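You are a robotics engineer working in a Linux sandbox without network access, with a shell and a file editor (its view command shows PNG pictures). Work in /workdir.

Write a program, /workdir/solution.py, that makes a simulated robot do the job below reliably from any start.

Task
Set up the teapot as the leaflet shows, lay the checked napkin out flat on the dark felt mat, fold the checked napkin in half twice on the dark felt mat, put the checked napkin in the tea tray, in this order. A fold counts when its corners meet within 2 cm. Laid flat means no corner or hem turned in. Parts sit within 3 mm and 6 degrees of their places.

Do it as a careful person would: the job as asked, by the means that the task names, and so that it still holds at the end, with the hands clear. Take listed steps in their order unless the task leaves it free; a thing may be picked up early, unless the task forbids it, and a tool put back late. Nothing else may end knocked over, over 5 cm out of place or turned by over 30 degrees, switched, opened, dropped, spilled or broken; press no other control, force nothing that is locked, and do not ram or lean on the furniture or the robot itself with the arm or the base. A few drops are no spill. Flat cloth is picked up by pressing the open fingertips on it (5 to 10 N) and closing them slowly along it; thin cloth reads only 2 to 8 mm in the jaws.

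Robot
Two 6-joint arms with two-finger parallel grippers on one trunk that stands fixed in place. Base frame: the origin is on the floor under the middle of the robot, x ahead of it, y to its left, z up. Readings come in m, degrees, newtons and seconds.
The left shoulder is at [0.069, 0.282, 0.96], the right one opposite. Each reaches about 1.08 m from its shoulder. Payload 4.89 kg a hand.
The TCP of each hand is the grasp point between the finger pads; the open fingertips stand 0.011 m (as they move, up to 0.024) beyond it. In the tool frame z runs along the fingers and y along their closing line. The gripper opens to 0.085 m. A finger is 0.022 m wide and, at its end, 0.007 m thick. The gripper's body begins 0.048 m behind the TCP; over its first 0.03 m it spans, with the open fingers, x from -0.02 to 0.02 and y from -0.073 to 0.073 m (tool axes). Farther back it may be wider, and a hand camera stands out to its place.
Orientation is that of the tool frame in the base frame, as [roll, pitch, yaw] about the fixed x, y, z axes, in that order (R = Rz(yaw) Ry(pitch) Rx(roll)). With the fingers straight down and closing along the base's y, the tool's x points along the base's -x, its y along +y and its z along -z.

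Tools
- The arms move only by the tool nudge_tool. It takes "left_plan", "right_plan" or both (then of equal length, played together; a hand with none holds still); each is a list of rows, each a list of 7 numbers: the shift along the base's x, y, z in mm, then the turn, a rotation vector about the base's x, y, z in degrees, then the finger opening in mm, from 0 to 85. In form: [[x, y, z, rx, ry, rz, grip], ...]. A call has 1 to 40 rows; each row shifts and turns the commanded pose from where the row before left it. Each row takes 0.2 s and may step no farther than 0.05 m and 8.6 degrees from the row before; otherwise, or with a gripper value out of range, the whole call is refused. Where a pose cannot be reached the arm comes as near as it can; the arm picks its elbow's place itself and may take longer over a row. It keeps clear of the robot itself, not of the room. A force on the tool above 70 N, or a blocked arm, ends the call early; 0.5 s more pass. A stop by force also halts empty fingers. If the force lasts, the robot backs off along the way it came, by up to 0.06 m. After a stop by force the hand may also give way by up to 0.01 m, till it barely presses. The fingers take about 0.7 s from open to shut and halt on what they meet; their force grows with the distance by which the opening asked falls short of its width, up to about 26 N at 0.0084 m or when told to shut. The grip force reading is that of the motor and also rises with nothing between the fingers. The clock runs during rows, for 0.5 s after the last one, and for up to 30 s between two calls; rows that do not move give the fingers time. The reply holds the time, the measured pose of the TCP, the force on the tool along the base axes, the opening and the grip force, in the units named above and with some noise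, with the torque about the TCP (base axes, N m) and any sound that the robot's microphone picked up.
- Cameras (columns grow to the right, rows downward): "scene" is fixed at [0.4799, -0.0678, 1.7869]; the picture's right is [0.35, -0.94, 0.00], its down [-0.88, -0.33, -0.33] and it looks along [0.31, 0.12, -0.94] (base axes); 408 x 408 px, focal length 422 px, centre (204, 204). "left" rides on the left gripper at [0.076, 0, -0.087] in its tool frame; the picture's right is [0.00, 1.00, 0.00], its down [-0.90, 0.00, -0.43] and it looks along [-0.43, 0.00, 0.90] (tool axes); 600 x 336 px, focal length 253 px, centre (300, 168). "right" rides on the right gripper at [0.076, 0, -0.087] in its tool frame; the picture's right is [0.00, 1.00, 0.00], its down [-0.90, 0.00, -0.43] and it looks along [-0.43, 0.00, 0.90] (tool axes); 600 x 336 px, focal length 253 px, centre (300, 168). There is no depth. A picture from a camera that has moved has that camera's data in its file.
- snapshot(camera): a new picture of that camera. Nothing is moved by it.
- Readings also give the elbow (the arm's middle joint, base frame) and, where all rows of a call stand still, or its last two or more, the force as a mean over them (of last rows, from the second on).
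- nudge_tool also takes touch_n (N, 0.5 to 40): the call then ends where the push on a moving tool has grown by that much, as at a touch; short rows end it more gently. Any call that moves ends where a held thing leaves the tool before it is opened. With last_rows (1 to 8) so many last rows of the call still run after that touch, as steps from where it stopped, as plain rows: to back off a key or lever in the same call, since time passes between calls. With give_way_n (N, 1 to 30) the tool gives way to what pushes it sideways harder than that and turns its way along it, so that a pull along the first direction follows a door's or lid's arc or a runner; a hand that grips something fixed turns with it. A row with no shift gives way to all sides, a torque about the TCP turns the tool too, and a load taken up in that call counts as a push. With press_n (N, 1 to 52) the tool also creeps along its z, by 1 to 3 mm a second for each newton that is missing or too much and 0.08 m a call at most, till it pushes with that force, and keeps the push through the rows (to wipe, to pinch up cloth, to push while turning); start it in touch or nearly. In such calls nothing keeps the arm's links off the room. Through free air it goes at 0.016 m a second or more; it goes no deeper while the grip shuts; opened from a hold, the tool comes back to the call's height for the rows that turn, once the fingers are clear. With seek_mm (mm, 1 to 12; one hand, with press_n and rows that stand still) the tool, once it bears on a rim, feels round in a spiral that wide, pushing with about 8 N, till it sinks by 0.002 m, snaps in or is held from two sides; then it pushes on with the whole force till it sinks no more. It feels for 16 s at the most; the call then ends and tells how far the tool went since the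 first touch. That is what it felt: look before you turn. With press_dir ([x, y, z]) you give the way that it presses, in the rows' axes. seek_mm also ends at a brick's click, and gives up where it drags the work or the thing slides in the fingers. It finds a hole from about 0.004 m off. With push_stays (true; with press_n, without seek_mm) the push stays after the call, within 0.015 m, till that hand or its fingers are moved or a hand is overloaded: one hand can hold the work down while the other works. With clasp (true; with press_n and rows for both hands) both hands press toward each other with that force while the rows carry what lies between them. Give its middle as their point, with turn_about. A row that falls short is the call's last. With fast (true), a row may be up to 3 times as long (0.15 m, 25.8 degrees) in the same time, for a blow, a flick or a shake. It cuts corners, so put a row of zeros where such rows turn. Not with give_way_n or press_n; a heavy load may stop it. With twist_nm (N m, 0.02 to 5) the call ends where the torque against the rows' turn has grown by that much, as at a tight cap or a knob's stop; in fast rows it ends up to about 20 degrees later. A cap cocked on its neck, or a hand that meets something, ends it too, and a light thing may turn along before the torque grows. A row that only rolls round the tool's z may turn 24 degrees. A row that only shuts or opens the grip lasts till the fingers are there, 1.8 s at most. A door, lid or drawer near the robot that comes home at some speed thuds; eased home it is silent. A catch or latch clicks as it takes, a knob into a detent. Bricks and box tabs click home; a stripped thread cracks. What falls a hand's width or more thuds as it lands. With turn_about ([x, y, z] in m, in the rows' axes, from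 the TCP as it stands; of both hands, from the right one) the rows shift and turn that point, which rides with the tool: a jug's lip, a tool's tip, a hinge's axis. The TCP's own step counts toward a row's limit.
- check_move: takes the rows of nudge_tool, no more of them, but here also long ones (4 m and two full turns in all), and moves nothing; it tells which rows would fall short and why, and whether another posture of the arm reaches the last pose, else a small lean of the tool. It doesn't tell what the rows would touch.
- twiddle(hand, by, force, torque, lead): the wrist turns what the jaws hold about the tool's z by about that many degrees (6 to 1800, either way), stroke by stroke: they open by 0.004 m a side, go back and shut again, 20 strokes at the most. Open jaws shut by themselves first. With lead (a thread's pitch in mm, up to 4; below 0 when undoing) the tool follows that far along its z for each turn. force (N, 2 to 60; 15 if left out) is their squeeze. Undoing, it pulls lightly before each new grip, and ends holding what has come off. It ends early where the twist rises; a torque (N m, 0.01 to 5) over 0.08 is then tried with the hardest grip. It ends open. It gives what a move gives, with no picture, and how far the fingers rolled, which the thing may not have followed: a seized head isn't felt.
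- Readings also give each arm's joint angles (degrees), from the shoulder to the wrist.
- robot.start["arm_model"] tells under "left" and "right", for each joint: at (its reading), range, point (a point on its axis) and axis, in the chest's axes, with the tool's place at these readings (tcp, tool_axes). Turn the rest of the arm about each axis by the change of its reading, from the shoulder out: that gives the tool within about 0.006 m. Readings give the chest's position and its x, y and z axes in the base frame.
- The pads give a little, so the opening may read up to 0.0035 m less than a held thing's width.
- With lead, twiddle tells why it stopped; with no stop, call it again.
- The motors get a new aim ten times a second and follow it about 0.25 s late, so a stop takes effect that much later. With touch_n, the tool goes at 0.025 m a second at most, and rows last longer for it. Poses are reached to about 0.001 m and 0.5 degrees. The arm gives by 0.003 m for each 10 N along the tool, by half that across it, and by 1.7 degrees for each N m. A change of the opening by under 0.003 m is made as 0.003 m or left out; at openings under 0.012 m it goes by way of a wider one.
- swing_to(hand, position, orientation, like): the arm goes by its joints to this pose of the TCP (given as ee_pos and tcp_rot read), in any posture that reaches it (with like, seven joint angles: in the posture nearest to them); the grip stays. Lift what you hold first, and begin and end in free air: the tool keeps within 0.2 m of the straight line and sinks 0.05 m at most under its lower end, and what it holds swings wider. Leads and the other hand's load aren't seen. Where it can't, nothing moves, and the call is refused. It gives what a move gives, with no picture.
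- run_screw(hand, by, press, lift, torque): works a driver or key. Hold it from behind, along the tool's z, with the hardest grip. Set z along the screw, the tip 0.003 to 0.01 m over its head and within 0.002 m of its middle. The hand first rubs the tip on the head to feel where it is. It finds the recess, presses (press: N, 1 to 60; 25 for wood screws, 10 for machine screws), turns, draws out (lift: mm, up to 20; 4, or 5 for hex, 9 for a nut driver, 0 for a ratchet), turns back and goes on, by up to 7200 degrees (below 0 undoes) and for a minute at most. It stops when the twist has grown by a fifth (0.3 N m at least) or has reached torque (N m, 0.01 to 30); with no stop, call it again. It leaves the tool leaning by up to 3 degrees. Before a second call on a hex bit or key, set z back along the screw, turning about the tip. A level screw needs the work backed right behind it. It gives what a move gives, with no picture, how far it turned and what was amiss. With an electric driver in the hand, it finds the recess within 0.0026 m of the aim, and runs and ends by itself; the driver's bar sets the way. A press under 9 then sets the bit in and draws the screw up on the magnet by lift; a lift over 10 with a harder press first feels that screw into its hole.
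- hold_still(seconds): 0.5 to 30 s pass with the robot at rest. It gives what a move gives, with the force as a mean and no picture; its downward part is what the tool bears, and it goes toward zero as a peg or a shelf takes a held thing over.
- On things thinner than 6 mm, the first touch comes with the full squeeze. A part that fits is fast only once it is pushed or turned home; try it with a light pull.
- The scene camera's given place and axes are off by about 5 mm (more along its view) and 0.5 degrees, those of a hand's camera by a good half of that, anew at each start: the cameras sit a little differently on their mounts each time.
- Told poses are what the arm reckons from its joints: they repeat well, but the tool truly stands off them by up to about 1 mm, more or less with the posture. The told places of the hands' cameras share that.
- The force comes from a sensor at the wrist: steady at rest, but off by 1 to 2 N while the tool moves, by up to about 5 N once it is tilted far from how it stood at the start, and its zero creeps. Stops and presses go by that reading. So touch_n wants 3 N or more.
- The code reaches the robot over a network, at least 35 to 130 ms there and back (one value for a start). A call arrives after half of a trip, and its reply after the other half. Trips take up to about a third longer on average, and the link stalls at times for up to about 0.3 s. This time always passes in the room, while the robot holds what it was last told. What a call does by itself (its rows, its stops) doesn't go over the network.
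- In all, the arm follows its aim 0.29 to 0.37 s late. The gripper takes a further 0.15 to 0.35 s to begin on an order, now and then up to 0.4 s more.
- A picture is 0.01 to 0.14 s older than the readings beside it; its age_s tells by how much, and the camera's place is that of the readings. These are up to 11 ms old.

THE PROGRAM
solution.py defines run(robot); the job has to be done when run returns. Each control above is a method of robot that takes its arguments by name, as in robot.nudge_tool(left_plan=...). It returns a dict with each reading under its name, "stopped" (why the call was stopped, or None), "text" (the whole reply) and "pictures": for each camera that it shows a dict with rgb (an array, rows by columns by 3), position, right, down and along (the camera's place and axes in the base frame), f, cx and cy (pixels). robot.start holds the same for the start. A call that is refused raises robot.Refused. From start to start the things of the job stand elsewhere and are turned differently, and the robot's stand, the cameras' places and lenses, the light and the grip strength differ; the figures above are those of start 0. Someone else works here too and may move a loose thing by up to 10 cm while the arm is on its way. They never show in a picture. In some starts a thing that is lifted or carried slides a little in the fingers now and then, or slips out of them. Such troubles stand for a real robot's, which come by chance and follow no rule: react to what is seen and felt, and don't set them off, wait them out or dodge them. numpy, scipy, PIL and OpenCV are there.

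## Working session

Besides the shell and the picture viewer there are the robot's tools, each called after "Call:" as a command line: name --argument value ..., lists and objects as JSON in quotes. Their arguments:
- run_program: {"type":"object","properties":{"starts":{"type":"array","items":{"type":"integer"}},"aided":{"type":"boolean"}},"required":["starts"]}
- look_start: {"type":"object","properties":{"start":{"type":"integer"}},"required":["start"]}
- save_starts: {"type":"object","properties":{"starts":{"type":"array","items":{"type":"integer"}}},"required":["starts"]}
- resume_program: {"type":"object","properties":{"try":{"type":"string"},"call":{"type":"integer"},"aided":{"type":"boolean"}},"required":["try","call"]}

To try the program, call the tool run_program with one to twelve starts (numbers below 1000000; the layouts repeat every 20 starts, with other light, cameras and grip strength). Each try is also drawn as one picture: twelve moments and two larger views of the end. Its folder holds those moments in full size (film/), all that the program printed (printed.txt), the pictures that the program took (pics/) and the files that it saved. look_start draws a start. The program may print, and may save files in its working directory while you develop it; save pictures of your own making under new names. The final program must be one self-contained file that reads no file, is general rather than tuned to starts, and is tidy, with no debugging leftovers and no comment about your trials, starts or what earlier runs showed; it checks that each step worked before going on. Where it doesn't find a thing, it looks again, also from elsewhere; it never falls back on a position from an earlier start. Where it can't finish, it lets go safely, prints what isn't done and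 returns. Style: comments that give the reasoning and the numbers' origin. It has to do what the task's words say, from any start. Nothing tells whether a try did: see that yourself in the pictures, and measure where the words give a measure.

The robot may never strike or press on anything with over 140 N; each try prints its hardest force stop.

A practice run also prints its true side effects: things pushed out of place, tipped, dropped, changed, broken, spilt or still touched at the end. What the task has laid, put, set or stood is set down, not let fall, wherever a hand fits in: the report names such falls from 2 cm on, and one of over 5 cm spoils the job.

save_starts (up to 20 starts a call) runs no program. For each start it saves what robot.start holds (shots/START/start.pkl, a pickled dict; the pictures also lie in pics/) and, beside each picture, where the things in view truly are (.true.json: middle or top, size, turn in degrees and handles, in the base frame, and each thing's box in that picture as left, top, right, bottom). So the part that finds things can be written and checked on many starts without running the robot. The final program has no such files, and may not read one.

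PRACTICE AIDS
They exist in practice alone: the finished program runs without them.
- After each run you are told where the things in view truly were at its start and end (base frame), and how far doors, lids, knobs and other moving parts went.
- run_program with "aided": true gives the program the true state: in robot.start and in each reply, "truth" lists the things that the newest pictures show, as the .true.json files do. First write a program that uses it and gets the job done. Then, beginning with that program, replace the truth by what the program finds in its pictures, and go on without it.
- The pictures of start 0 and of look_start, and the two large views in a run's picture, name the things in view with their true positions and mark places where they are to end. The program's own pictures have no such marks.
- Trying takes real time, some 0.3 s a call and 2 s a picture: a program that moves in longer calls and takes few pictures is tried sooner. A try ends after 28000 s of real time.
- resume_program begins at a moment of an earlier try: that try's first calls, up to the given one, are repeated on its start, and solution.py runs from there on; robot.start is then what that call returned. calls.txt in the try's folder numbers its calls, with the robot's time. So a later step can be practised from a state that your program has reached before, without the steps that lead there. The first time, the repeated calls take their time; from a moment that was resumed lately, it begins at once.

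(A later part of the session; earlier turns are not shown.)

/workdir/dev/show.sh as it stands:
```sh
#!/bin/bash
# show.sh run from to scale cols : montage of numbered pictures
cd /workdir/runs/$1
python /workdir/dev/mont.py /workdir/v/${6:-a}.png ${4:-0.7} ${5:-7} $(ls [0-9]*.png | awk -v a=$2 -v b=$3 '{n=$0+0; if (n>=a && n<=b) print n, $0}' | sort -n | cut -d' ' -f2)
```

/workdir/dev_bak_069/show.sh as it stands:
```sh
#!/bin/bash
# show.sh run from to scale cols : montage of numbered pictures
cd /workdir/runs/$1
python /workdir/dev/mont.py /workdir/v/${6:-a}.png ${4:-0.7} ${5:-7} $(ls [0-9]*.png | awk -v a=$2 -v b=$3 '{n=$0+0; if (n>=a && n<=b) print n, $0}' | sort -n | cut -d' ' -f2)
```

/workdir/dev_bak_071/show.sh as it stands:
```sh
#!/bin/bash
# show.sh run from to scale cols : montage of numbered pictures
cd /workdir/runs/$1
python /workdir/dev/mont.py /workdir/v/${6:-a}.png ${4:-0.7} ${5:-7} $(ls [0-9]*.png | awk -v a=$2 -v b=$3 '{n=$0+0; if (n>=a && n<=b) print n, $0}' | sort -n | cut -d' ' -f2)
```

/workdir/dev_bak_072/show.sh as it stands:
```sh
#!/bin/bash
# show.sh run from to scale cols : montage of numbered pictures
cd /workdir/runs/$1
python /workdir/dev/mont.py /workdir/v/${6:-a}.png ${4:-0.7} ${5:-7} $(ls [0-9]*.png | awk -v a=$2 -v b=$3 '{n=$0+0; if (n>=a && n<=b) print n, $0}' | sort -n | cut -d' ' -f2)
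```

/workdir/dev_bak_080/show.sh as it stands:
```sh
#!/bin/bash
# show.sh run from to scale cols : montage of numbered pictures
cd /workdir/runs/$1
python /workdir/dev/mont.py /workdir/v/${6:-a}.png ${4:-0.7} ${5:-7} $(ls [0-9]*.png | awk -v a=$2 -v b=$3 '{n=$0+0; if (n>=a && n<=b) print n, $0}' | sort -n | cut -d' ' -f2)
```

```bash
cd /workdir/dev; cat p6_napkin.py
```

```text
# ---------------------------------------------------------------- handling the napkin

class Setback(Exception):
    """The napkin got away or does not lie as it should; it is put down and looked at anew."""


# Pinches at a corner, tried in turn: (opening in mm, distance from the tip, push in N).
BITES = (42, 34 * MM, 7), (50, 44 * MM, 9), (46, 36 * MM, 10)
GIVE = 0.5 * MM  # of arm and felt under a push of 3 N
DEEP_BITES = (42, 60 * MM, 7), (48, 64 * MM, 9), (42, 45 * MM, 10)  # the fingers touch only the top layer
MEET = 13.5 * MM  # of the 20 mm allowed, the rest goes to tips that curl or stand up


def tips(hand):
    return hand.pose.out((0, 0, tip_reach(hand.opening)))


def tilted(pose, degrees, yaw):
    """A shut tool's pose swung about its fingertips, so that they point `degrees` more toward `yaw`."""
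    tip = pose.out((0, 0, tip_reach(0)))
    R = turned(-degrees * toward(yaw + 90)) @ pose.R
    return Pose(tip - tip_reach(0) * R[:, 2], R)


class Napkin:
    """Flattens, folds and stows the napkin.

    A grip on cloth bears under 3 N, so nothing is pulled taut by force: the hands keep to
    distances that the cloth is known to span.
    """

    def __init__(self, table):
        self.table, self.rig = table, table.rig
        self.left, self.right = self.hands = table.rig.hands
        self.mat = table.place[MAT]
        # Which way the open side of the first fold faces, so that both hands reach for both folds.
        self.slant = 49 - 68 * self.mat.p[1]
        self.margins = None    # of the stripes at the corner that ends on top
        self.stubborn = False  # whether stroking has failed to open it
        self.balked = False    # whether its likeliest corner could not be pinched as it lies

    # -- looking

    def sheet(self, view, middle, radius, hand=None):
        low = np.maximum(middle[:2] - radius, (self.table.front, -np.inf))
        high = np.minimum(middle[:2] + radius, (self.mat.p[0] + (MAT_HALF + 70) * MM, np.inf))
        return Sheet(view, low, high, self.table.ground(middle, hand) + 2 * MM)

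    def find(self):
        """Where the napkin lies, from the scene camera or else from the hands' cameras."""
        self.table.park()
        sheet = self.sheet(self.table.scene(), self.mat.p, 0.75)
        for aside in (0, 0.35, -0.3):
            if not sheet.found:
                sheet = self.look(self.mat.p + (0, aside, 0))
        if not sheet.found:
            raise Stuck("the napkin is not to be seen")
        return sheet.middle

    def look(self, middle, height=0.44, hand=None):
        """The napkin from above; the fingers leave 0.8 times the camera's height free."""
        def pose(lean):
            eye = at(middle, self.mat.p[2] + height) - height * np.tan(np.radians(16 + lean)) * toward(0)
            return tool(eye - tool((0, 0, 0), 0, lean).out(CAMERA.p), 0, lean)

        if hand is None:
            hand = max(self.hands, key=lambda hand: hand.slack(pose(0)))
            self.table.park(*(other for other in self.hands if other is not hand))
        hand.grip = OPEN
        self.table.travel(hand, reachable(hand, map(pose, (-8, 0, 10, 20))))
        hand.set_grip(OPEN)
        sheet = self.sheet(hand.view(), middle, 0.35, hand)
        seen("look", sheet)
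        return sheet

    def see(self, middle, height=0.44, hand=None):
        sheet = self.look(middle, height, hand)
        if not sheet.found:
            raise Setback("the napkin is not where it was")
        return sheet

    def feel(self, hand):
        """Takes the felt's height by touch: the pictures give it only to within 4 mm."""
        point = self.mat.p + (-0.09, -0.02, 0)
        pose = self.on_cloth(hand, point, 0, heading(point - hand.base), 0)
        hand.grip = 0
        self.table.travel(hand, pose.raised(0.04))
        hand.go(pose.raised(7 * MM), speed=0.08, rest=1)
        self.press([hand], 12)
        note("feel", hand.name, self.table.level[hand] / MM, tips(hand)[2] / MM, hand.force, hand.opening)
        self.table.level[hand] = tips(hand)[2] + GIVE
        hand.go(pose.raised(0.06), speed=0.1)
        self.table.park(hand)

    # -- gripping

    def press(self, hands, rows):
        self.rig.nudge({hand: [[0] * 6 + [hand.grip]] * rows for hand in hands}, press_n=3, press_dir=[0, 0, -1])

    def holds(self, hand):
        """Empty jaws read 0, a pinched single layer about 2 mm."""
        return hand.grip == 0 and hand.opening > 1.0

    def on_cloth(self, hand, point, span, yaw, lean):
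        """The pose with the fingertips round `point` and their lowest edge on what the cloth lies on."""
        return tips_at(at(point, self.table.ground(point, hand) + 11 * MM * abs(np.sin(np.radians(lean)))), span, yaw, lean)

    def lower(self, poses):
        """Brings the fingertips to 4 mm over their places, from where press_n takes over."""
        self.rig.go({hand: [pose.raised(max(hand.pose.p[2] - pose.p[2], 0.05)), pose.raised(0.04)]
                     for hand, pose in poses.items()})
        for _ in range(2):  # the first move ends up to 1 mm off
            self.rig.go({hand: [pose.raised(4 * MM)] for hand, pose in poses.items()}, speed=0.08, rest=1)

    def pinch_pose(self, hand, point, yaw, span):
        """The most upright pose with the open fingertips round `point` that the hand reaches, or None."""
        azimuth = heading(point - hand.base) + 10 * hand.side
        yaw = azimuth + np.clip(wrap(yaw - azimuth), -150, 150)  # the wrist's stop
        away = 1 if abs(yaw - azimuth) < 90 else -1
        for lean in range(0, 31, 5):
            pose = self.on_cloth(hand, point, span, yaw, away * lean)
            if hand.reaches(pose, pose.raised(0.08)) and \
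                    self.table.clearance(pose.out(gripper_points(span)), self.table.posts()) > 3 * MM:
                return pose
        return None

    def pinch(self, poses, span, press=7.0, still=None):
        """Presses the open fingertips on the cloth and closes them along it.

        `still` gives for a hand the direction of the finger that is to stay where it is. The
        last 17 mm are closed lifted: fingers that rub on the felt never reach their full squeeze.
        """
        self.rig.set_grips({hand: span for hand in poses})
        self.lower(poses)
        widths = np.linspace(span, 17, int((span - 17) / 4) + 1)
        plans = {}
        for hand, pose in poses.items():
            drift = unit(at(pose.R[:, 1], 0)) * np.sign(pose.R[:, 1] @ still[hand]) * np.linalg.norm(still[hand]) if still else np.zeros(3)
            plans[hand] = [[0] * 6 + [span]] * 5 + [[*drift * (widths[0] - widths[1]) / 2, 0, 0, 0, width]
                                                    for width in widths[1:]] + [[0] * 6 + [17]] * 3
            hand.grip = 0
        self.rig.nudge(plans, press_n=press, press_dir=[0, 0, -1])
        self.rig.nudge({hand: [[0, 0, 4, 0, 0, 0, 17], [0] * 6 + [17]] for hand in poses})
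        return self.shut(*poses)

    def unpinch(self, hands, span):
        """A pinch played backward: it spreads the ridge out again."""
        self.rig.nudge({hand: [[0] * 7] * 5 + [[0] * 6 + [width] for width in (*range(13, span, 4), span, span)]
                        for hand in hands}, press_n=4, press_dir=[0, 0, -1])
        for hand in hands:
            hand.grip = span
        self.rig.go({hand: [backed(hand.pose, 0.06)] for hand in hands}, speed=0.1)

    def shut(self, *hands):
        """Tells whether each hand has cloth in its jaws."""
        for _ in range(2):  # the jaws may start late, and a call ends early when one hand comes up empty
            self.rig.nudge({hand: [[0] * 7] * 2 for hand in hands})
        note("shut", [(hand.name, round(hand.opening, 1), self.rig.reading[hand.name + "_gripper_force"]) for hand in hands])
        return all(map(self.holds, hands))

    def take_corner(self, hand, corner, bites, slack=None):
        """Pinches a corner into a ridge along its diagonal, after a look from close by. Returns the
        corner and how far inside it the hand holds.

        `slack` points along a hem that the other hand holds: the finger on that side stays put.
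        That corner lies on another, and only the upper one is wanted: two read over 2.6 mm.
        A bite that reads under 1.55 mm does not bear the napkin's weight for long.
        """
        for span, inset, press in bites:
            pose = self.pinch_pose(hand, corner.p + inset * corner.inward, heading(corner.inward), span)
            if pose is None:
                break
            hand.set_grip(OPEN)
            self.table.travel(hand, pose.raised(0.08))
            sheet = self.sheet(hand.view(), corner.p, 0.12, hand)
            seen("close", sheet)
            near = [other for other in sheet.corners() if apart(other.p, corner.p) < 0.03] if sheet.found else []
            if near:
                corner = max(near, key=lambda other: other.score - apart(other.p, corner.p) / 0.03)
            elif sheet.values(sheet.mask, (corner.p + inset * corner.inward)[None])[0] < 0.5:
                break
            pose = self.pinch_pose(hand, corner.p + inset * corner.inward, heading(corner.inward), span) or pose
            if self.pinch({hand: pose}, span, press, None if slack is None else {hand: unit(slack)}) \
                    and hand.opening > 1.55 and (slack is None or hand.opening < 2.6):
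                return corner, inset
            self.let_go(hand)
        raise Setback("a corner could not be pinched up")

    def carry(self, paths, speed=0.12, **how):
        """Moves the hands that hold the napkin, and makes sure that they still do."""
        for hand, path in paths.items():
            if not hand.reaches(*path, spare=0):
                note("REACH", hand.name, [round(hand.slack(p), 3) for p in path])
        stopped = self.rig.go(paths, speed=speed, rest=1, **how)
        if stopped or not all(self.holds(hand) for hand in paths):
            note("lost", stopped, [hand.opening for hand in self.hands])
            raise Setback("the napkin slipped")

    def let_go(self, *hands, opening=40):
        self.rig.nudge({hand: [[0] * 6 + [width] for width in (*range(14, opening, 7), opening, opening)] for hand in hands})
        for hand in hands:
            hand.grip = opening
        self.rig.go({hand: [backed(hand.pose, 0.06)] for hand in hands}, speed=0.08)

    def put_down(self):
        """Sets down whatever the hands still hold, over the mat's left half, and lets go."""
        holding = [hand for hand in self.hands if self.holds(hand)]
        idle = [hand for hand in self.hands if hand not in holding]
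        if idle:
            self.let_go(*idle)
            self.table.park(*idle)
        for hand in holding if len(holding) == 1 and tips(holding[0])[2] > self.mat.p[2] + 0.03 else ():
            low = tips_at(at(self.mat.p + (-0.08, 0.06, 0), self.table.level[hand] + 0.02), 0, yaw_and_swing(hand.pose)[0])
            hand.go(low.moved(0.04 * toward(0)).raised(max(hand.pose.p[2] - low.p[2], 0.2)), low, speed=0.12)
        if len(holding) == 2:
            self.rig.go({hand: [hand.pose.raised(min(0, self.mat.p[2] + 0.02 - tips(hand)[2]))] for hand in holding}, speed=0.08)
        if holding:
            self.let_go(*holding)

    # -- laying it flat

    def drag(self, poses, shifts, press):
        """Presses the fingertips on the cloth and draws them along, all hands in step. The pads
        grip the cloth better than what lies under it does, so it goes along until it is taut."""
        self.lower(poses)
        count = int(max(np.linalg.norm(shift) for shift in shifts.values()) / (8 * MM)) + 4
        rest = {hand: [[0] * 6 + [hand.grip]] for hand in poses}
        self.rig.nudge({hand: rest[hand] * 5 + [[*at(shift, 0) / MM / count, 0, 0, 0, hand.grip]] * count + rest[hand]
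                        for hand, shift in shifts.items()}, press_n=press, press_dir=[0, 0, -1])
        self.rig.go({hand: [hand.pose.raised(0.05)] for hand in poses}, speed=0.1)

    def along(self, hand, line):
        """The most upright poses of the shut fingertips at the two ends of a line on the cloth."""
        for lean in range(0, 46, 5):
            start, end = (self.on_cloth(hand, point, 0, heading(line[1] - hand.base), lean) for point in line)
            if hand.reaches(start, end, start.raised(0.05), end.raised(0.05)):
                break
        return start, end

    def stroke(self, lines):
        """Draws the shut fingertips along each hand's line."""
        for hand in lines:
            hand.grip = 0
        self.drag({hand: self.along(hand, line)[0] for hand, line in lines.items()},
                  {hand: end - start for hand, (start, end) in lines.items()}, 4)

    def diagonal(self, hand, sheet, corner, *insets):
        """Where the shut fingertips go to bear on an open napkin's diagonal, so far from the tip."""
        tip = sheet.tip(corner)
        inward = unit(sheet.middle - tip)
        if tip[0] > sheet.middle[0]:  # leaning fingers bear on their near edge
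            tip = tip + 9 * MM * unit(at(tip - hand.base, 0))
        return [tip + inset * inward for inset in insets]

    def sweep(self, sheet, corners):
        """Each hand brushes outward over its corner, 4 mm above the felt, and then presses on the
        tip. That lays back a tip that is turned in or stands up."""
        paths = {}
        for hand, corner in zip(self.hands, corners):
            paths[hand] = [pose.raised(4 * MM) for pose in self.along(hand, self.diagonal(hand, sheet, corner, 0.038, 0.003))]
            hand.grip = 0
        self.lower({hand: start for hand, (start, _) in paths.items()})
        self.rig.go(paths, speed=0.025, rest=1)
        self.press(paths, 6)
        self.rig.go({hand: [end.raised(0.05)] for hand, (_, end) in paths.items()}, speed=0.1)

    def unroll(self, hand, sheet, corner):
        """Strokes inward over a tip that is turned under. While the fingers bear on it the felt
        holds it, and the fold rolls toward it by half of the stroke."""
        depth = sheet.bluntness(corner)
        self.table.park(*(other for other in self.hands if other is not hand))
        for left_over, beyond in (1, 6 * MM), (0.5, 10 * MM), (0.25, 14 * MM):
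            self.stroke({hand: self.diagonal(hand, sheet, corner, (2 - left_over) * depth + 4 * MM, 2 * depth + beyond)})
            snap("unroll", hand.name)

    def is_open(self, sheet):
        """A full square on the mat; a turned-in hem leaves a gap between the outline and its corners."""
        corners = sheet.square()
        ring = (np.array([corners[k].p[:2] for k in (0, 1, 3, 2)]) / MM).astype(np.float32)
        gap = max(cv2.pointPolygonTest(ring, tuple(point), True) for point in sheet.outline[::3, :2] / MM) * MM
        inside = np.abs(self.mat.into(sheet.outline)[:, :2]).max() < MAT_HALF * MM
        note("flat?", sheet.share, gap, inside, [int(100 * c.score) for c in corners], [int(sheet.bluntness(c) / MM) for c in corners], sheet.cut.sum())
< truncated lines 285-386 >
... one creases it for good.
        self.hang(0, min(apart(tail.p, head) + 0.02, np.sqrt(2) * NAPKIN - inset - 0.012) - other, 0.02,
                  [(-0.05, 0.23, 10), (0.17, 0.21, 30)], [(0.165, 0.187, 30), (0.01, 0.147, 25), (-0.13, 0.035, 5), (-0.175, 0.012, 0)])
        ends = tips(left), tips(right)
        self.let_go(left)
        tip = self.farthest(left, np.mean(ends, axis=0) + 0.13 * toward(0), *ends)
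        note("tip", apart(tip.p, ends[1]), apart(tip.p, ends[0]), tip.score)
        if apart(tip.p, ends[1]) < 0.19:
            raise Setback("it did not open into a triangle")
        self.carry({right: [right.pose.moved(0.015 * unit(at(tip.p - ends[1], 0)))]})
        self.take_corner(left, tip, BITES[1:] * 2, ends[1] - tip.p)

    def fetch(self, sheet):
        """Lifts the napkin by its middle, to be put down on the mat where the left hand gets at it."""
        self.balked = False
        inner = ndimage.distance_transform_edt(sheet.mask)
        point = sheet.points(np.argwhere(inner == inner.max()))[0]
        for hand in self.right, self.left:
            pose = self.pinch_pose(hand, point, heading(point - hand.base), 55)
            if pose:
                self.table.park(*(other for other in self.hands if other is not hand))
                self.table.travel(hand, pose.raised(0.08))
                if self.pinch({hand: pose}, 55):
                    self.carry({hand: [hand.pose.moved((-0.05, 0, 0.25))]})
                raise Setback("no corner was to be had as it lay")
        raise Stuck("no hand reaches the napkin")

    def draw_out(self):
        """Hangs the napkin from the left hand and lays it along the table's front, its head to the left."""
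        hand = self.left

        def pose(y, height, tilt):
            point = (self.table.front + 0.13, hand.base[1] + y, self.table.level[hand] + height)
            return tips_at(point, 0, -90, tilt)

        start, top = hand.pose, pose(-0.52, 0.4, 28)
        middle = between(start, pose(-0.3, 0.4, 0), [0.6])[0].raised(0.15)
        middle = reachable(hand, (middle.moved(back * unit(at(hand.base - middle.p, 0))) for back in np.arange(0, 0.2, 0.02)))
        self.carry({hand: [start.raised(0.08), middle, top]})
        # Down at 35 degrees: any steeper, and the tail gets turned under as it meets the table.
        self.carry({hand: [pose(-0.5, 0.36, 28), pose(-0.36, 0.27, 20), pose(-0.01, 0.015, 20)]})

    def hang(self, splay, spacing, aside, *legs):
        """Lifts the napkin with both hands and takes it through the stops of `legs`: x from the
        mat's middle, height, and how far the fingers tilt away from the robot at the least.

        splay: by how much the pinched ridges point toward the robot rather than at each other.
        """
        def pose(hand, x, height, least):
            point = at(self.mat.p + (x, aside + hand.side * spacing / 2, 0), self.table.level[hand] + height)
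            return reachable(hand, (tilted(tips_at(point, 0, -hand.side * (90 + splay)), tilt, 0) for tilt in range(least, 70, 5)))

        inward = unit(at(tips(self.right) - tips(self.left), 0)) * 0.008
        self.carry({hand: [hand.pose.moved(hand.side * inward + 0.06 * UP)] for hand in self.hands}, speed=0.08)
        for leg in legs:
            self.carry({hand: [pose(hand, *stop) for stop in leg] for hand in self.hands})
            snap("hang", "scene")

    def lay(self):
        """Lets the napkin hang down in front of the table and draws it up over the edge, so that
        nothing can get turned under. With the fingers nearly level the pinched ridges point down,
        and it hangs open."""
        self.hang(45, min(apart(tips(self.left), tips(self.right)) + 0.01, 0.21), 0, [(-0.1, 0.2, 30), (-0.17, 0.31, 65), (-0.26, 0.3, 65)],
                  [(-0.26, 0.14, 60), (-0.13, 0.09, 55), (-0.02, 0.055, 45), (0.08, 0.03, 35), (0.12, 0.012, 25)])
        self.let_go(*self.hands, opening=22)

    # -- folding

    def drape(self, middle, yaw):
        """Lifts the ridge that the hands hold, so that the two halves hang against each other, and
        lays them round `middle`, trailing toward `yaw`."""
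        ends = [tips(hand) for hand in self.hands]
        bar = upright(np.mean(ends, axis=0), heading(ends[0] - ends[1]) - 90)
        holds = {hand: bar.inverse() @ hand.pose.raised(bar.p[2] - end[2]) for hand, end in zip(self.hands, ends)}

        def pose(hand, place, x, height, least):
            frame = upright(at(place.p, self.table.level[hand]), place.yaw)
            return reachable(hand, (frame @ Pose((x, 0, height), turned([0, -tilt, 0])) @ holds[hand]
                                    for tilt in range(least, 61, 5)))

        def through(place, *stops):
            self.carry({hand: [pose(hand, place, *stop) for stop in stops] for hand in self.hands}, speed=0.1)

        through(bar, (0, 0.06, 0))
        through(upright((bar.p + middle) / 2, (bar.yaw + yaw) / 2), (0.02, 0.16, 15))
        through(upright(middle, yaw), (0.125, 0.135, 40))
        snap("drape", "scene")
        # The hems hang 11 to 12.5 cm down. They meet the felt sliding, or a curled tip would get turned under.
        through(upright(middle, yaw), (0.12, 0.127, 40), (0.06, 0.11, 42), (-0.025, 0.025, 50), (-0.05, 0.01, 50))
        self.slip_out(*self.hands)

    def slip_out(self, *hands):
        """The lower fingers lie under the fold: they stay down while the jaws open, then slide out."""
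        for hand in hands:
            hand.grip = 16
        self.rig.go({hand: [hand.pose.raised(6 * MM)] for hand in hands}, rest=4)
        self.rig.go({hand: [backed(hand.pose, 0.04)] for hand in hands}, speed=0.05)
        self.rig.go({hand: [hand.pose.raised(0.07)] for hand in hands})

    def folded(self, middle, height, width, length, play):
        """Looks at the folded napkin. Its outline shows 3 mm larger than it is; layers that are
        off by d widen it by d / 2 or more."""
        sheet = self.look(middle, height)
        if not sheet.found or sheet.cut.any():
            sheet = self.see(self.find())
        frame, half = sheet.box()
        note("folded?", half * 2, sheet.share, frame.yaw, frame.p)
        if np.any(np.abs(2 * half - (width, length) - 3 * MM) > play) or sheet.share < 0.91 * length * width / NAPKIN ** 2:
            raise Setback("the corners do not meet")
        return sheet

    def halved(self, middle, play=9 * MM):
        return self.folded(middle, 0.36, NAPKIN / 2, NAPKIN, play)

    def quartered(self, middle):
        """A fold that bulges up shows wider than it is, so the outline is judged leniently."""
        return self.folded(middle, 0.29, NAPKIN / 2, NAPKIN / 2, 18 * MM)

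    def fold_once(self, sheet):
        """Pinches the middles of the side hems. The fold is laid aslant, so that the hands can
        stand side by side along the next one."""
        self.margins = sheet.margins()
        corners = np.array([corner.p for corner in sheet.square()])
        ends = (corners[:2] + corners[2:]) / 2
        poses = {hand: self.pinch_pose(hand, end + 0.018 * unit(other - end), heading(other - end), 45)
                 for hand, end, other in zip(self.hands, ends, ends[::-1])}
        for hand, pose in poses.items():
            self.table.travel(hand, pose.raised(0.1))
        if not self.pinch(poses, 45):
            raise Setback("a hem could not be pinched up")
        middle = self.mat.p + (-0.02, 0.02 - 0.05 * self.mat.p[1], 0)
        self.drape(middle, self.slant)
        return self.halved(middle)

    def on_edge(self, hand, point, yaw, span, lean, inset):
        """The pose that puts the fingertips' lowest edge `inset` inside the napkin's edge near
        `point`, after a look from close by."""
        edge = upright(point, yaw)
        pose = self.on_cloth(hand, edge.out((inset + 11 * MM * np.cos(np.radians(lean)), 0, 0)), span, yaw, lean)
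        hand.set_grip(OPEN)
        self.table.travel(hand, reachable(hand, (tilted(backed(pose, 0.03), tilt, 0) for tilt in range(0, 21, 5))))
        close = self.sheet(hand.view(), point, 0.06, hand)
        seen("close", close)
        x, y, _ = edge.into(close.outline).T if close.found else np.zeros((3, 0))
        under = (np.abs(x) < 0.018) & (np.abs(np.abs(y) - span * MM / 2) < 0.006)
        if not under.any():
            raise Setback("the napkin is not where it was")
        note("edge", hand.name, np.percentile(x[under], [0, 50, 100]) / MM)
        return pose.moved(np.median(x[under]) * edge.R[:, 0])

    def slide_top(self, point, yaw, span, distance):
        """Fingertips on top move only the top layer; it lags them by 1 to 4 mm."""
        hand = self.right
        pose = self.pinch_pose(hand, point, yaw, span).raised(2 * MM)
        self.table.park(self.left)
        hand.set_grip(span)
        self.table.travel(hand, pose.raised(0.05))
        self.drag({hand: pose}, {hand: distance * toward(yaw)}, 3)

    def fold_twice(self, sheet):
        """The top layer is first drawn back a little, so that the left fingertips bear on both hems.
        At the right hand the lower layer follows by the first fold."""
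        frame, half = sheet.box()
        across = frame.R[:, 0] * np.sign(frame.R[:, 0] @ toward(self.slant))
        fold, hem = frame.p - half[0] * across, frame.p + half[0] * across
        self.slide_top(fold + 0.035 * across, heading(across), 70, -9 * MM)
        # The first fold kinks in the upper half and takes cloth from it; 5 mm more on that side make up for it.
        bites = {self.right: (fold + 5 * MM * np.cross(UP, across), heading(across), 48, 10, 5.5 * MM),
                 self.left: (hem, heading(-across), 48, 17, 1.5 * MM)}
        hands = list(bites)
        # Both hems read over 2.2 mm; a ridge that reads under 1.8 mm lies at the pads' very end.
        for least in (1.8, 2.2), (1.8, 2.2), (1.4, 1.9):
            if len(hands) < 2 or self.left.grip == 0:
                self.unpinch(hands, 48)
            self.pinch({hand: self.on_edge(hand, *bites[hand]) for hand in hands}, 48, press=5)
            snap("f2", "left", "right")
            hands = [hand for hand, width in zip(bites, least) if hand.opening < width]
            if not hands:
                # The nearer to the robot's middle line, the better both hands reach.
                middle = self.mat.p - (0, 0.045 + 0.3 * self.mat.p[1], 0)
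                self.drape(middle, 0)
                return self.quartered(middle)
        raise Setback("the two layers could not be pinched up together")

    # -- into the tray

    def nip(self, sheet, depth):
        """Turns the fold's edge up between the jaws, which so hold all four layers as they lie.

        The near finger runs along the felt until it is `depth` past the edge. The far one stays
        6 mm up: if it bore on the fold, that would lie flat and pass under the near one.
        """
        hand, frame = self.right, sheet.squared()
        x, y, _ = frame.into(sheet.outline).T
        edge = x[np.abs(y - 0.02) < 0.012].min()  # toward the loose corners, where the layers can shift
        pose = tips_at(at(frame.out((edge + 0.01, 0.02, 0)), self.table.level[hand] + 5 * MM), 32, frame.yaw - 90, 0, 11)
        self.table.park(self.left)
        hand.set_grip(32)
        self.table.travel(hand, pose.raised(0.05))
        hand.go(pose.raised(4 * MM), speed=0.08, rest=1)
        self.press([hand], 6)
        step = ((depth - 0.01) / MM * frame.R[:, 0] - 0.8 * UP) / 5
        self.rig.nudge({hand: [[*step, 0, 0, 0, width] for width in np.linspace(32, 13, 6)[1:]] + [[0] * 6 + [13]]})
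        snap("nip", "right")
        hand.set_grip(0)
        self.rig.nudge({hand: [[0, 0, 3, 0, 0, 0, 0]]})  # on the felt, empty jaws may stall as if they held it
        return self.shut(hand) and 1.8 < hand.opening < 8  # less is the top layer alone, more is a jam

    def trailing(self, origin, x, y, height, yaw):
        """The right hand's pose as it draws the napkin by its fold, which trails toward `yaw`."""
        return tips_at(at(origin + (x, y, 0), self.table.level[self.right] + height), 0, yaw - 90, 0, 40)

    def take_fold(self, sheet):
        """A slack top layer would be drawn into the jaws and fall short, so it is first stroked
        tight round the fold. The other hand's camera then tells whether it has stayed."""
        hand, depth, stroked = self.right, 15 * MM, False
        for _ in range(10):
            ahead, aside = sheet.shortfall(45, self.margins)
            if aside > MEET + 4 * MM:  # drawing it along takes out 4 mm of that at the most
                break
            # A layer that overshoots hides the others, so one that is nearly flush is left alone.
            stroked = ahead > (7 if stroked else 2.5) * MM
            if stroked:
                self.slide_top(sheet.squared().out((0.025, 0, 0)), sheet.squared().yaw, 60, ahead + 5 * MM)
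            elif self.nip(sheet, depth):
                self.carry({hand: [self.trailing(tips(hand), -0.027, 0, 0.01, 0)]}, speed=0.04)
                ahead, aside = self.see(sheet.middle, 0.29, self.left).shortfall(45, self.margins)
                self.table.park(self.left)
                if ahead < 9 * MM and np.hypot(ahead, aside) < MEET:
                    return
                self.slip_out(hand)
            else:
                depth += 2 * MM * (not self.holds(hand))
                self.let_go(hand, opening=20)
            sheet = self.quartered(sheet.middle)
        raise Setback("the folded napkin could not be taken up with its corners together")

    def stow(self, sheet):
        """Draws the napkin round and over the tray's rim by its fold. The loose corners trail all
        the way, so none gets turned under."""
        self.take_fold(sheet)
        hand, tray = self.right, self.table.place[TRAY].p
        start = tips(hand)
        room = np.clip(start[0] - self.table.front - 0.06, 0, 0.04)
        self.carry({hand: [self.trailing(start, -room / 2, -0.01, 0.017, 8), self.trailing(start, -room, -0.06, 0.023, 35),
                           self.trailing(tray, -0.105, 0.15, 0.043, 75)]}, speed=0.06)
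        snap("stow", "right")
        self.carry({hand: [self.trailing(tray, -0.09, 0.03, 0.038, 90), self.trailing(tray, -0.085, -0.025, 0.028, 92),
                           self.trailing(tray, -0.085, -0.052, 0.012, 92)]}, speed=0.06)
        self.slip_out(hand)
        if np.hypot(*self.quartered(tray + (-0.07, 0, 0)).shortfall(135, self.margins)) > MEET:
            raise Setback("the top layer falls short")

    def finish(self):
        for hand in self.hands:
            self.feel(hand)
        for _ in range(12):
            try:
                return self.stow(self.fold_twice(self.fold_once(self.flatten())))
            except Setback as setback:
                print("starting on the napkin again:", setback)
                self.put_down()
        raise Stuck("the napkin is not folded and in the tray")
```

```bash
cd /workdir/dev; sed -n 278,392p p6_napkin.py
```

```text
    def is_open(self, sheet):
        """A full square on the mat; a turned-in hem leaves a gap between the outline and its corners."""
        corners = sheet.square()
        ring = (np.array([corners[k].p[:2] for k in (0, 1, 3, 2)]) / MM).astype(np.float32)
        gap = max(cv2.pointPolygonTest(ring, tuple(point), True) for point in sheet.outline[::3, :2] / MM) * MM
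        inside = np.abs(self.mat.into(sheet.outline)[:, :2]).max() < MAT_HALF * MM
        note("flat?", sheet.share, gap, inside, [int(100 * c.score) for c in corners], [int(sheet.bluntness(c) / MM) for c in corners], sheet.cut.sum())
        return sheet.share > 0.955 and gap < 13 * MM and inside

    def flatten(self):
        sheet = self.see(self.find())
        if sheet.share < 0.9 or self.stubborn:
            self.stubborn = False
            self.take_hem(sheet)
            self.lay()
            sheet = self.see(self.mat.p)
        swept = False
        # Each stroke has to open it further, else it only presses creases into what is folded.
        for way, least in zip((-1, 1) * 4, (0.55, 0.7, 0.88, 0.92, 0.93, 0.94, 0.95, 0.95)):
            if sheet.share < least:
                break
            # A tip that stands up hardly shows from above, so all four are brushed once in any case.
            if self.is_open(sheet) and not (swept and sheet.pointed()):
                corners, swept = sheet.square(), True
                for pair in corners[:2], corners[2:]:
                    self.sweep(sheet, pair)
                sheet = self.see(sheet.middle)
                # Brushing leaves a tip that stands up 13 mm short at the most; more is turned under.
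                k, corner = max(enumerate(sheet.square()), key=lambda pair: sheet.bluntness(pair[1]))
                if sheet.bluntness(corner) > 14 * MM:
                    self.unroll(self.hands[k % 2], sheet, corner)
                    sheet, way = self.see(sheet.middle), 1 if k > 1 else -1
            if self.is_open(sheet) and sheet.pointed():
                return sheet
            sheet = self.see(self.smooth(sheet, way))
        self.stubborn = True
        raise Setback("it does not come out flat")

    def smooth(self, sheet, way):
        """Draws the near (-1) or the far (1) corners out to where those of a flat napkin would be.
        What trails comes out smooth; a hem that is turned under unrolls by half of the way drawn."""
        corners = sheet.square()
        near, far = corners[:2], corners[2:]
        if max(way * (corner.p - self.mat.p)[0] for corner in (far if way > 0 else near)) > NAPKIN / 2 + 0.018:
            way = -way  # there is no room on the mat that way, and pushing would pleat it
        led = far if way > 0 else near
        across = sum(left.p - right.p for left, right in (near, far))
        along = sum(b.p - a.p for a, b in zip(near, far))
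        yaw = np.clip((heading(along) + heading(across) - 90) / 2, -4, 4)
        extent = np.ptp(sheet.outline @ toward(yaw))
        lack = max(NAPKIN - min(extent, *(apart(a.p, b.p) for a, b in zip(near, far))), 0)
        hem = np.mean([corner.p for corner in led], axis=0)
        middle = hem + way * (2 * lack + 0.012 - NAPKIN / 2) * toward(yaw) - self.mat.p
        frame = upright(at(self.mat.p + np.clip(middle, (-0.026, -0.018, 0), (0.022, 0.018, 0)), sheet.z), yaw)
        lines = {}
        for hand, corner in zip(self.hands, led):
            # A tip that is turned in would keep a crease where it is pressed.
            deeper = 0 if corner.true else 0.018 * unit(sheet.middle - corner.p)
            start = corner.p + 0.024 * unit(corner.inward + unit(sheet.middle - corner.p))
            goal = frame.out((way * (NAPKIN / 2 - 0.017), hand.side * (NAPKIN / 2 - 0.016), 0))
            lines[hand] = start + deeper, goal + deeper
        note("smooth", way, yaw, lack, frame.p, [b - a for a, b in lines.values()])
        self.stroke(lines)
        return frame.p

    def gets_at(self, hand, corner):
        return self.pinch_pose(hand, corner.p + 0.034 * corner.inward, heading(corner.inward), 42) is not None

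    def farthest(self, hand, near, *held):
        """Looks round `near` for the corner that lies farthest from the held points."""
        sheet = self.see(near, 0.34, hand)
        return sheet.extreme(np.min([np.linalg.norm((sheet.outline - point)[:, :2], axis=1) for point in held], axis=0))

    def take_hem(self, sheet):
        """Gets two neighbouring corners of a crumpled napkin into the hands.

        Drawn out by one corner it makes a kite, whose tail is the opposite corner. Hung from
        both it makes a triangle, whose tip is a neighbour of each.
        """
        left, right = self.hands
        corners = [corner for corner in sheet.corners() if self.gets_at(left, corner)]
        if not corners or self.balked or self.table.ground(sheet.middle) > self.table.ground(self.mat.p):
            self.fetch(sheet)
        if sheet.share > 0.9 * 4 * np.prod(sheet.box()[1]) / NAPKIN ** 2 and sheet.share < 0.6:
            # Still neatly folded, and both folds leave loose corners ahead on the left.
            tail, bites = max(corners, key=lambda corner: corner.p @ toward(70)), DEEP_BITES
        else:
            # What sticks out farthest is more often a corner than a fold.
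            tail, bites = max(corners, key=lambda corner: corner.score + apart(corner.p, sheet.middle) / 0.3), BITES
        for _ in range(5):
            self.table.park(right)
            self.balked = True
            _, inset = self.take_corner(left, tail, bites)
            self.balked = False
            self.draw_out()
            head = tips(left)
            tail, bites = self.farthest(right, head - 0.29 * toward(90), head), BITES
            note("kite", apart(tail.p, head), inset, tail.score)
            # From one corner the kite is 33 to 38 cm long, from two corners or a hem 31 cm at the
            # most. Its tail is a corner all the same, so that is the one to try next.
            if apart(tail.p, head) + inset > 0.32:
                break
            self.let_go(left)
        else:
            raise Setback("what was taken for a corner was none")
        self.carry({left: [left.pose.moved(-0.02 * toward(90))]})
        tail, other = self.take_corner(right, tail, BITES)
        # The tips hang 18 cm down. They touch at a flat angle and trail for as far again; else
        # the lower one stays turned under, and pinching the upper one creases it for good.
        self.hang(0, min(apart(tail.p, head) + 0.02, np.sqrt(2) * NAPKIN - inset - 0.012) - other, 0.02,
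                  [(-0.05, 0.23, 10), (0.17, 0.21, 30)], [(0.165, 0.187, 30), (0.01, 0.147, 25), (-0.13, 0.035, 5), (-0.175, 0.012, 0)])
        ends = tips(left), tips(right)
        self.let_go(left)
        tip = self.farthest(left, np.mean(ends, axis=0) + 0.13 * toward(0), *ends)
        note("tip", apart(tip.p, ends[1]), apart(tip.p, ends[0]), tip.score)
```

```bash
cd /workdir/dev; ./show.sh 092_start110 1 7 1 4; ls ../runs/092_start110; cat ../runs/092_start110/log.txt | cut -c1-300; cat e13.py
```

```text
01look.pkl
01look.png
02unroll.png
03unroll.png
04unroll.png
05look.pkl
05look.png
06look.pkl
06look.png
07look.pkl
07look.png
calls.txt
film
film.png
log.txt
pics
printed.txt
solution.py
01look t 675.6 open 0.98 top 0.756 K [[677, 138, 744], [655, -139, 747], [932, -159, 749], [917, 70, 744]] near 278.0 all 391.0
blunt 0.023112423584671436
02unroll t 693.3 open 0.98 K [[677, 138, 744], [655, -139, 747], [932, -159, 749], [908, 64, 744]] tips [[919, 73, 791], [420, -449, 999]] w [0.0, 84.8]
03unroll t 701.3 open 0.97 K [[677, 138, 744], [655, -139, 747], [932, -159, 749], [902, 58, 744]] tips [[916, 71, 792], [420, -449, 999]] w [0.0, 84.8]
04unroll t 709.0 open 0.97 K [[677, 138, 744], [655, -139, 747], [932, -159, 749], [900, 56, 744]] tips [[913, 69, 791], [420, -449, 999]] w [0.0, 84.8]
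05look t 718.4 open 0.97 top 0.764 K [[677, 138, 744], [655, -139, 747], [932, -159, 749], [900, 56, 744]] near 278.0 all 391.0
flat? 0.947 0.005 True [96, 96, 0, 94] [0, 2, 37, 0] 0
smooth 1 -4.0 0.006 [ 0.818  -0.0403  0.746 ] [array([0.0333, 0.0236, 0.    ]), array([ 0.0167, -0.0288, -0.    ])]
06look t 742.8 open 0.84 top 0.767 K [[727, 136, 744], [693, -136, 748], [903, -199, 746], [907, 27, 755]] near 219.0 all 378.0
flat? 0.811 0.029 True [97, 96, 55, 68] [2, 0, 0, 3] 0
07look t 766.9 open 0.91 top 0.765 K [[730, 140, 744], [692, -134, 747], [931, -189, 748], [916, 41, 745]] near 245.0 all 386.0
flat? 0.883 0.021 True [96, 96, 0, 82] [0, 0, 0, 0] 0
def run(robot):
    import traceback
    try:
        table, rig, L, R, n = begin(robot, "082_start110")
        table.level[L], table.level[R] = 0.74236, 0.74404
        sheet = n.see(n.mat.p + (-0.03, -0.01, 0))
        corner = sheet.square()[2]; print("blunt", sheet.bluntness(corner))
        n.unroll(L, sheet, corner)
        sheet = n.see(sheet.middle); n.is_open(sheet)
        sheet = n.see(n.smooth(sheet, 1)); n.is_open(sheet)
        corners = sheet.square()
        n.sweep(sheet, corners[2:])
        sheet = n.see(sheet.middle); n.is_open(sheet)
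    except Exception:
        print(traceback.format_exc())
```

```bash
cd /workdir/dev; cat show.sh; ls -la /workdir/v/a.png
```

```text
#!/bin/bash
# show.sh run from to scale cols : montage of numbered pictures
cd /workdir/runs/$1
python /workdir/dev/mont.py /workdir/v/${6:-a}.png ${4:-0.7} ${5:-7} $(ls [0-9]*.png | awk -v a=$2 -v b=$3 '{n=$0+0; if (n>=a && n<=b) print n, $0}' | sort -n | cut -d' ' -f2)
-rw-r--r-- 1 agent agent 1439915 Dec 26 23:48 /workdir/v/a.png
```

View /workdir/v/a.png

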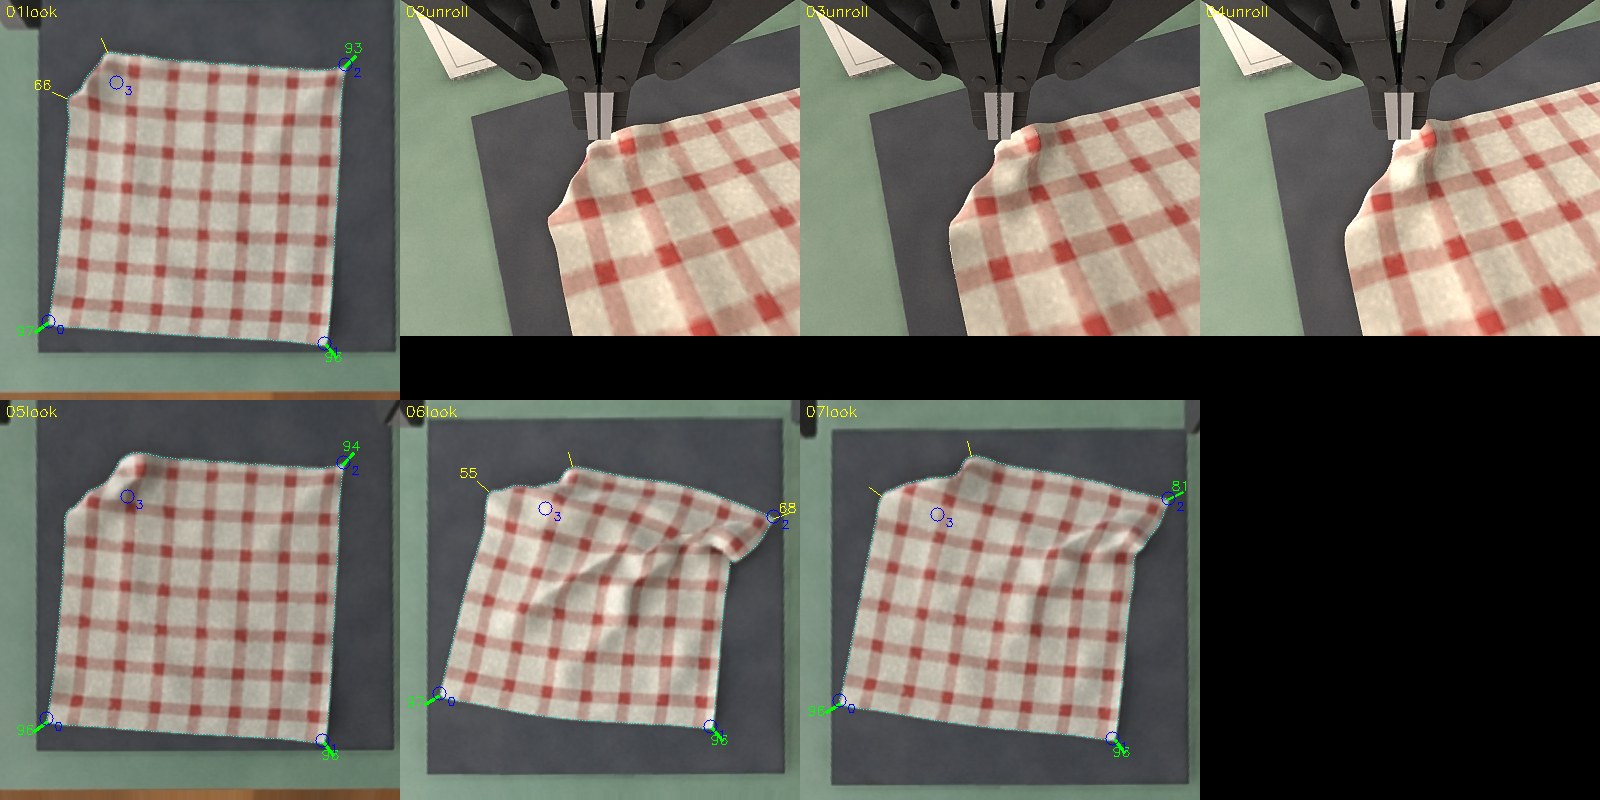

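```bash
cd /workdir/dev; cat p5_sheet.py; cat cy.py; cat res.sh
```

```text
# ---------------------------------------------------------------- seeing the napkin
# Measured on the napkin lying flat: a 278 mm square with seven stripes each way, 12 mm wide.
# The outer stripes run 14 mm from two neighbouring hems and 25 mm from the other two.

NAPKIN = 278 * MM
PITCH = NAPKIN / 7
MARGINS = (14.3, 25.5)


class Corner:
    """A point of the outline; `inward` halves its angle. `score` (up to 1) tells how well the
    stripes there fit a true corner."""

    def __init__(self, p, inward, score=0.0):
        self.p, self.inward, self.score = p, inward, score

    @property
    def true(self):
        return self.score > 0.75


def corner_patterns(steps):
    """How red a corner is along its two hems, for each pair of margins and small errors in them."""
    def stripes(margin):
        return ramp(np.abs(wrap(steps - margin, PITCH / MM)), 8, 4)

    patterns = []
    for a, b, off_a, off_b in itertools.product(MARGINS, MARGINS, (-2.5, 0, 2.5), (-2.5, 0, 2.5)):
        pattern = np.add.outer(stripes(a + off_a), stripes(b + off_b)).ravel()
        patterns.append(unit(pattern - pattern.mean()))
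    return np.array(patterns)


class Sheet:
    """The napkin in one picture, redrawn in 1 mm cells as seen from straight above."""

    STEPS = np.arange(3, 37, 1.5)
    PATTERNS = corner_patterns(STEPS)

    def __init__(self, view, low, high, z):
        self.view, self.low, self.z = view, np.array(low[:2]), z
        x, y = np.meshgrid(np.arange(low[0], high[0], MM), np.arange(low[1], high[1], MM), indexing="ij")
        self.grid = np.dstack([x, y])
        pixels = view.pixel(np.dstack([x, y, np.full(x.shape, z)]))
        # Tints (red, blue) against the felt: cream (0.06, -0.13), stripe (0.22, -0.14), table
        # (-0.14, -0.18), tray (0.21, -0.35). Glare washes them out, but only the cloth glares in red.
        red, blue = view.tint()
        fit = np.maximum(ramp(red - blue, 0.07, 0.19) * ramp(blue, -0.29, -0.21),
                         ramp(view.smooth[..., 0], 215, 235) * ramp(blue, -0.2, -0.12) * ramp(red, -0.08, -0.03))
        blind = cv2.dilate(view.hidden().astype(np.uint8), np.ones((5, 5)))
        self.blind = view.sample(blind, pixels) > 0
        self.red = np.clip(view.sample(red.astype(np.float32), pixels), 0.06, 0.4)
        cloth = (view.sample(fit.astype(np.float32), pixels) > 0.5) & ~self.blind
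        cloth = ndimage.binary_fill_holes(ndimage.binary_closing(ndimage.binary_opening(cloth), iterations=2))
        labels, count = ndimage.label(cloth)
        # Only the napkin has both cream and deep red in it.
        cream, crossings = (np.bincount(labels[part], minlength=count + 2)[1:] for part in (self.red < 0.12, self.red > 0.3))
        likeness = np.minimum(cream / 10, crossings)
        self.found = likeness.max() > 60
        self.mask = labels == likeness.argmax() + 1
        if self.found:
            line = max(cv2.findContours(self.mask.astype(np.uint8), cv2.RETR_EXTERNAL, cv2.CHAIN_APPROX_NONE)[0], key=len)
            run = np.r_[0, np.cumsum(np.linalg.norm(np.diff(line[:, 0], axis=0), axis=1))]
            cells = line[np.searchsorted(run, np.arange(run[-1])), 0, ::-1]  # one for each millimetre
            self.outline = self.sharpened(ndimage.gaussian_filter1d(self.points(cells), 1.0, axis=0, mode="wrap"))
            self.middle = self.points(np.argwhere(self.mask)).mean(0)
            self.share = cv2.contourArea(self.outline[:, :2].astype(np.float32)) / NAPKIN ** 2
            unseen = ndimage.binary_dilation(np.pad(self.blind[1:-1, 1:-1], 1, constant_values=True), iterations=3)
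            self.cut = unseen[tuple(cells.T)]

    def points(self, cells):
        return np.c_[self.low + cells * MM, np.full(len(cells), self.z)]

    def sharpened(self, line):
        """Blur spreads the bright cloth's tint by a pixel or two; its edge is where the colour changes fastest."""
        outward = unit(np.cross(np.roll(line, -4, 0) - np.roll(line, 4, 0), UP))
        outward *= np.sign(((line - line.mean(0)) * outward).sum())
        steps = np.arange(-6, 3.1, 0.5) * MM
        colours = self.view.sample(self.view.smooth, self.view.pixel(line[:, None] + steps[:, None] * outward[:, None]))
        slope = ndimage.uniform_filter1d(np.linalg.norm(colours[:, 4:] - colours[:, :-4], axis=2), 7, axis=0, mode="wrap")
        return line + ndimage.uniform_filter1d(steps[2:-2][slope.argmax(1)], 7, mode="wrap")[:, None] * outward

    def values(self, image, points):
        return ndimage.map_coordinates(image.astype(np.float32), ((points[..., :2] - self.low) / MM).T, order=1).T

    def hems_meet(self, index, start, end):
        """Where the outline would come to a point if it ran on as it does from `start` to `end` mm
        before and after this index, and the two hems' directions from there."""
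        sides = [self.outline.take(index + way * np.arange(start, end), axis=0, mode="wrap") for way in (-1, 1)]
        hems = [unit(side[-4:].mean(0) - side[:4].mean(0)) for side in sides]
        back_to_tip = np.linalg.lstsq(np.c_[hems[0], -hems[1]], sides[1].mean(0) - sides[0].mean(0), rcond=None)[0]
        return sides[0].mean(0) + back_to_tip[0] * hems[0], hems

    def tip(self, corner):
        """Where this corner of an open napkin ends, if it lies flat. The hems are followed from
        the middle of what may be a blunt end."""
        reach = self.outline @ toward(self.squared().yaw + 45 + 90 * np.floor((heading(corner.p - self.middle) - self.squared().yaw) / 90))
        end = self.outline[reach > reach.max() - 8 * MM].mean(0)
        return self.hems_meet(np.linalg.norm(self.outline - end, axis=1).argmin(), 42, 95)[0]

    def bluntness(self, corner):
        """How much of the tip is missing there."""
        tip = self.tip(corner)
        return max(((tip - self.outline) @ unit(tip - self.middle)).min(), 0)

    def pointed(self):
        """Whether an open napkin shows all four tips. Blur and curl take up to 8 mm off one."""
        return max(map(self.bluntness, self.square())) < 8.5 * MM

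    def corner(self, index):
        """The outline at this index, taken for a corner."""
        point = self.outline[index]
        near = np.argwhere(self.mask & (np.linalg.norm(self.grid - point[:2], axis=2) < 35 * MM))
        best = Corner(point, unit(self.points(near).mean(0) - point))
        for length in (16, 28):  # a hem may soon vanish under another layer
            tip, hems = self.hems_meet(index, 4, length)
            if abs(hems[0] @ hems[1]) > 0.45:
                continue
            patch = tip + MM * (self.STEPS[:, None, None] * hems[0] + self.STEPS[None, :, None] * hems[1])
            red = (self.values(self.red, patch) * self.values(self.mask, patch)).ravel()
            score = (self.PATTERNS @ unit(red - red.mean())).max() - 20 * max(apart(tip, point) - 3 * MM, 0)
            if score > max(best.score, 0.5):
                best = Corner(tip, unit(hems[0] + hems[1]), score)
        return best

    def corners(self):
        """The outline's sharp outward bends, the likeliest true corner first."""
        back, ahead = (unit(np.roll(self.outline, way, 0) - self.outline) for way in (18, -18))
        sharp = (back * ahead).sum(1)
        peaks = (sharp == ndimage.maximum_filter1d(sharp, 21, mode="wrap")) & (sharp > -0.7)
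        peaks &= self.values(self.mask, self.outline + 4 * MM * unit(back + ahead)) > 0.5
        peaks &= ~ndimage.maximum_filter1d(self.cut, 25, mode="wrap")
        return sorted(map(self.corner, np.flatnonzero(peaks)), key=lambda corner: -corner.score)

    def extreme(self, measure):
        """The corner at which `measure`, one value for each point of the outline, is greatest."""
        blunt = self.corner(int(measure.argmax()))
        return max([blunt, *(corner for corner in self.corners() if apart(corner.p, blunt.p) < 15 * MM)],
                   key=lambda corner: corner.score)

    def square(self):
        """The four corners of a napkin that lies more or less open: near left, near right, far left, far right."""
        return [self.extreme(self.outline @ toward(self.squared().yaw + turn)) for turn in (135, -135, 45, -45)]

    def box(self):
        """The tightest rectangle round the outline: its frame, with x along the shorter side,
        and its half sides."""
        middle, sides, angle = cv2.minAreaRect((self.outline[:, :2] / MM).astype(np.float32))
        return upright(at(np.array(middle) * MM, self.z), angle + 90 * (sides[0] > sides[1])), np.sort(sides) * MM / 2

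    def squared(self):
        """That rectangle's frame with x along the side that points most nearly ahead."""
        frame = self.box()[0]
        return upright(frame.p, wrap(frame.yaw, 90))

    def stripes(self, origin, yaw):
        """How far from `origin` the stripes run, toward `yaw` and to the left of that, give or take
        whole pitches; and how clear they are there: 0.33 to 0.37 on smooth cloth."""
        steps = np.arange(10, 86, 1.5) * MM
        grid = np.stack(np.meshgrid(steps, steps, 0, indexing="ij"), -1)[:, :, 0]
        window = np.sqrt(np.outer(*[np.hanning(len(steps))] * 2))
        waves = []
        for turn in range(-12, 13, 2):
            red = self.values(self.red, upright(origin, yaw + turn).out(grid))
            red = (red - np.average(red, weights=window)) * window
            waves.append([red.sum(1), red.sum(0)] @ np.exp(2j * np.pi * steps / PITCH) / np.linalg.norm(red) / len(steps))
        best = max(waves, key=lambda wave: np.abs(wave).sum())
        return np.angle(best) / (2 * np.pi) * PITCH % PITCH, np.abs(best).min()

    def margins(self):
        """How far the outer stripes of an open napkin run from its right and from its far hem."""
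        frame = upright(self.middle, self.squared().yaw + 90)
        found = self.stripes(frame.out((-1.5 * PITCH, -1.5 * PITCH, 0)), frame.yaw)[0]  # two pitches in from that corner
        note("margins", found / MM)
        return np.where(found < np.mean(MARGINS) * MM, *MARGINS) * MM

    def shortfall(self, outward, margins):
        """How far the top layer of a twice folded napkin ends short of the others at the corner
        that points about `outward`: square to the last fold, and along it. Cream does not show
        on cream, so it goes by the stripes."""
        yaw = outward + wrap(self.box()[0].yaw - outward + 45, 90)
        reach = self.outline @ toward(yaw)
        near = self.outline[reach > reach.max() - 0.025]
        tip = at(sum(way * (near @ way).max() for way in (toward(yaw - 45), toward(yaw + 45))), self.z)
        found, clearness = self.stripes(tip, yaw + 135)
        short = (found - margins + 8 * MM) % PITCH - 8 * MM
        note("short", short / MM, clearness)
        return np.maximum(short, 0) if clearness > 0.24 else np.full(2, PITCH)
def begin(robot, run):
    table = load_state(robot, "/workdir/runs/%s/state.pkl" % run); rig = table.rig
    for h in rig.hands: h.grip = min(85, round(h.opening)) if h.opening > 6 else 0
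    _RIG[:] = [None, rig]
    return table, rig, rig.left, rig.right, Napkin(table)
def K(rig):
    return np.array(truth_of(rig.robot.snapshot(camera="scene"))["checked napkin"]["own_corners"])
#!/bin/bash
d=$(ls -d /workdir/runs/* | tail -1); echo $d; cut -c1-200 $d/log.txt; cd $d; python /workdir/dev/mont.py /workdir/v/a.png ${1:-0.5} ${2:-4} $(ls [0-9]*_*.png | sort)
```

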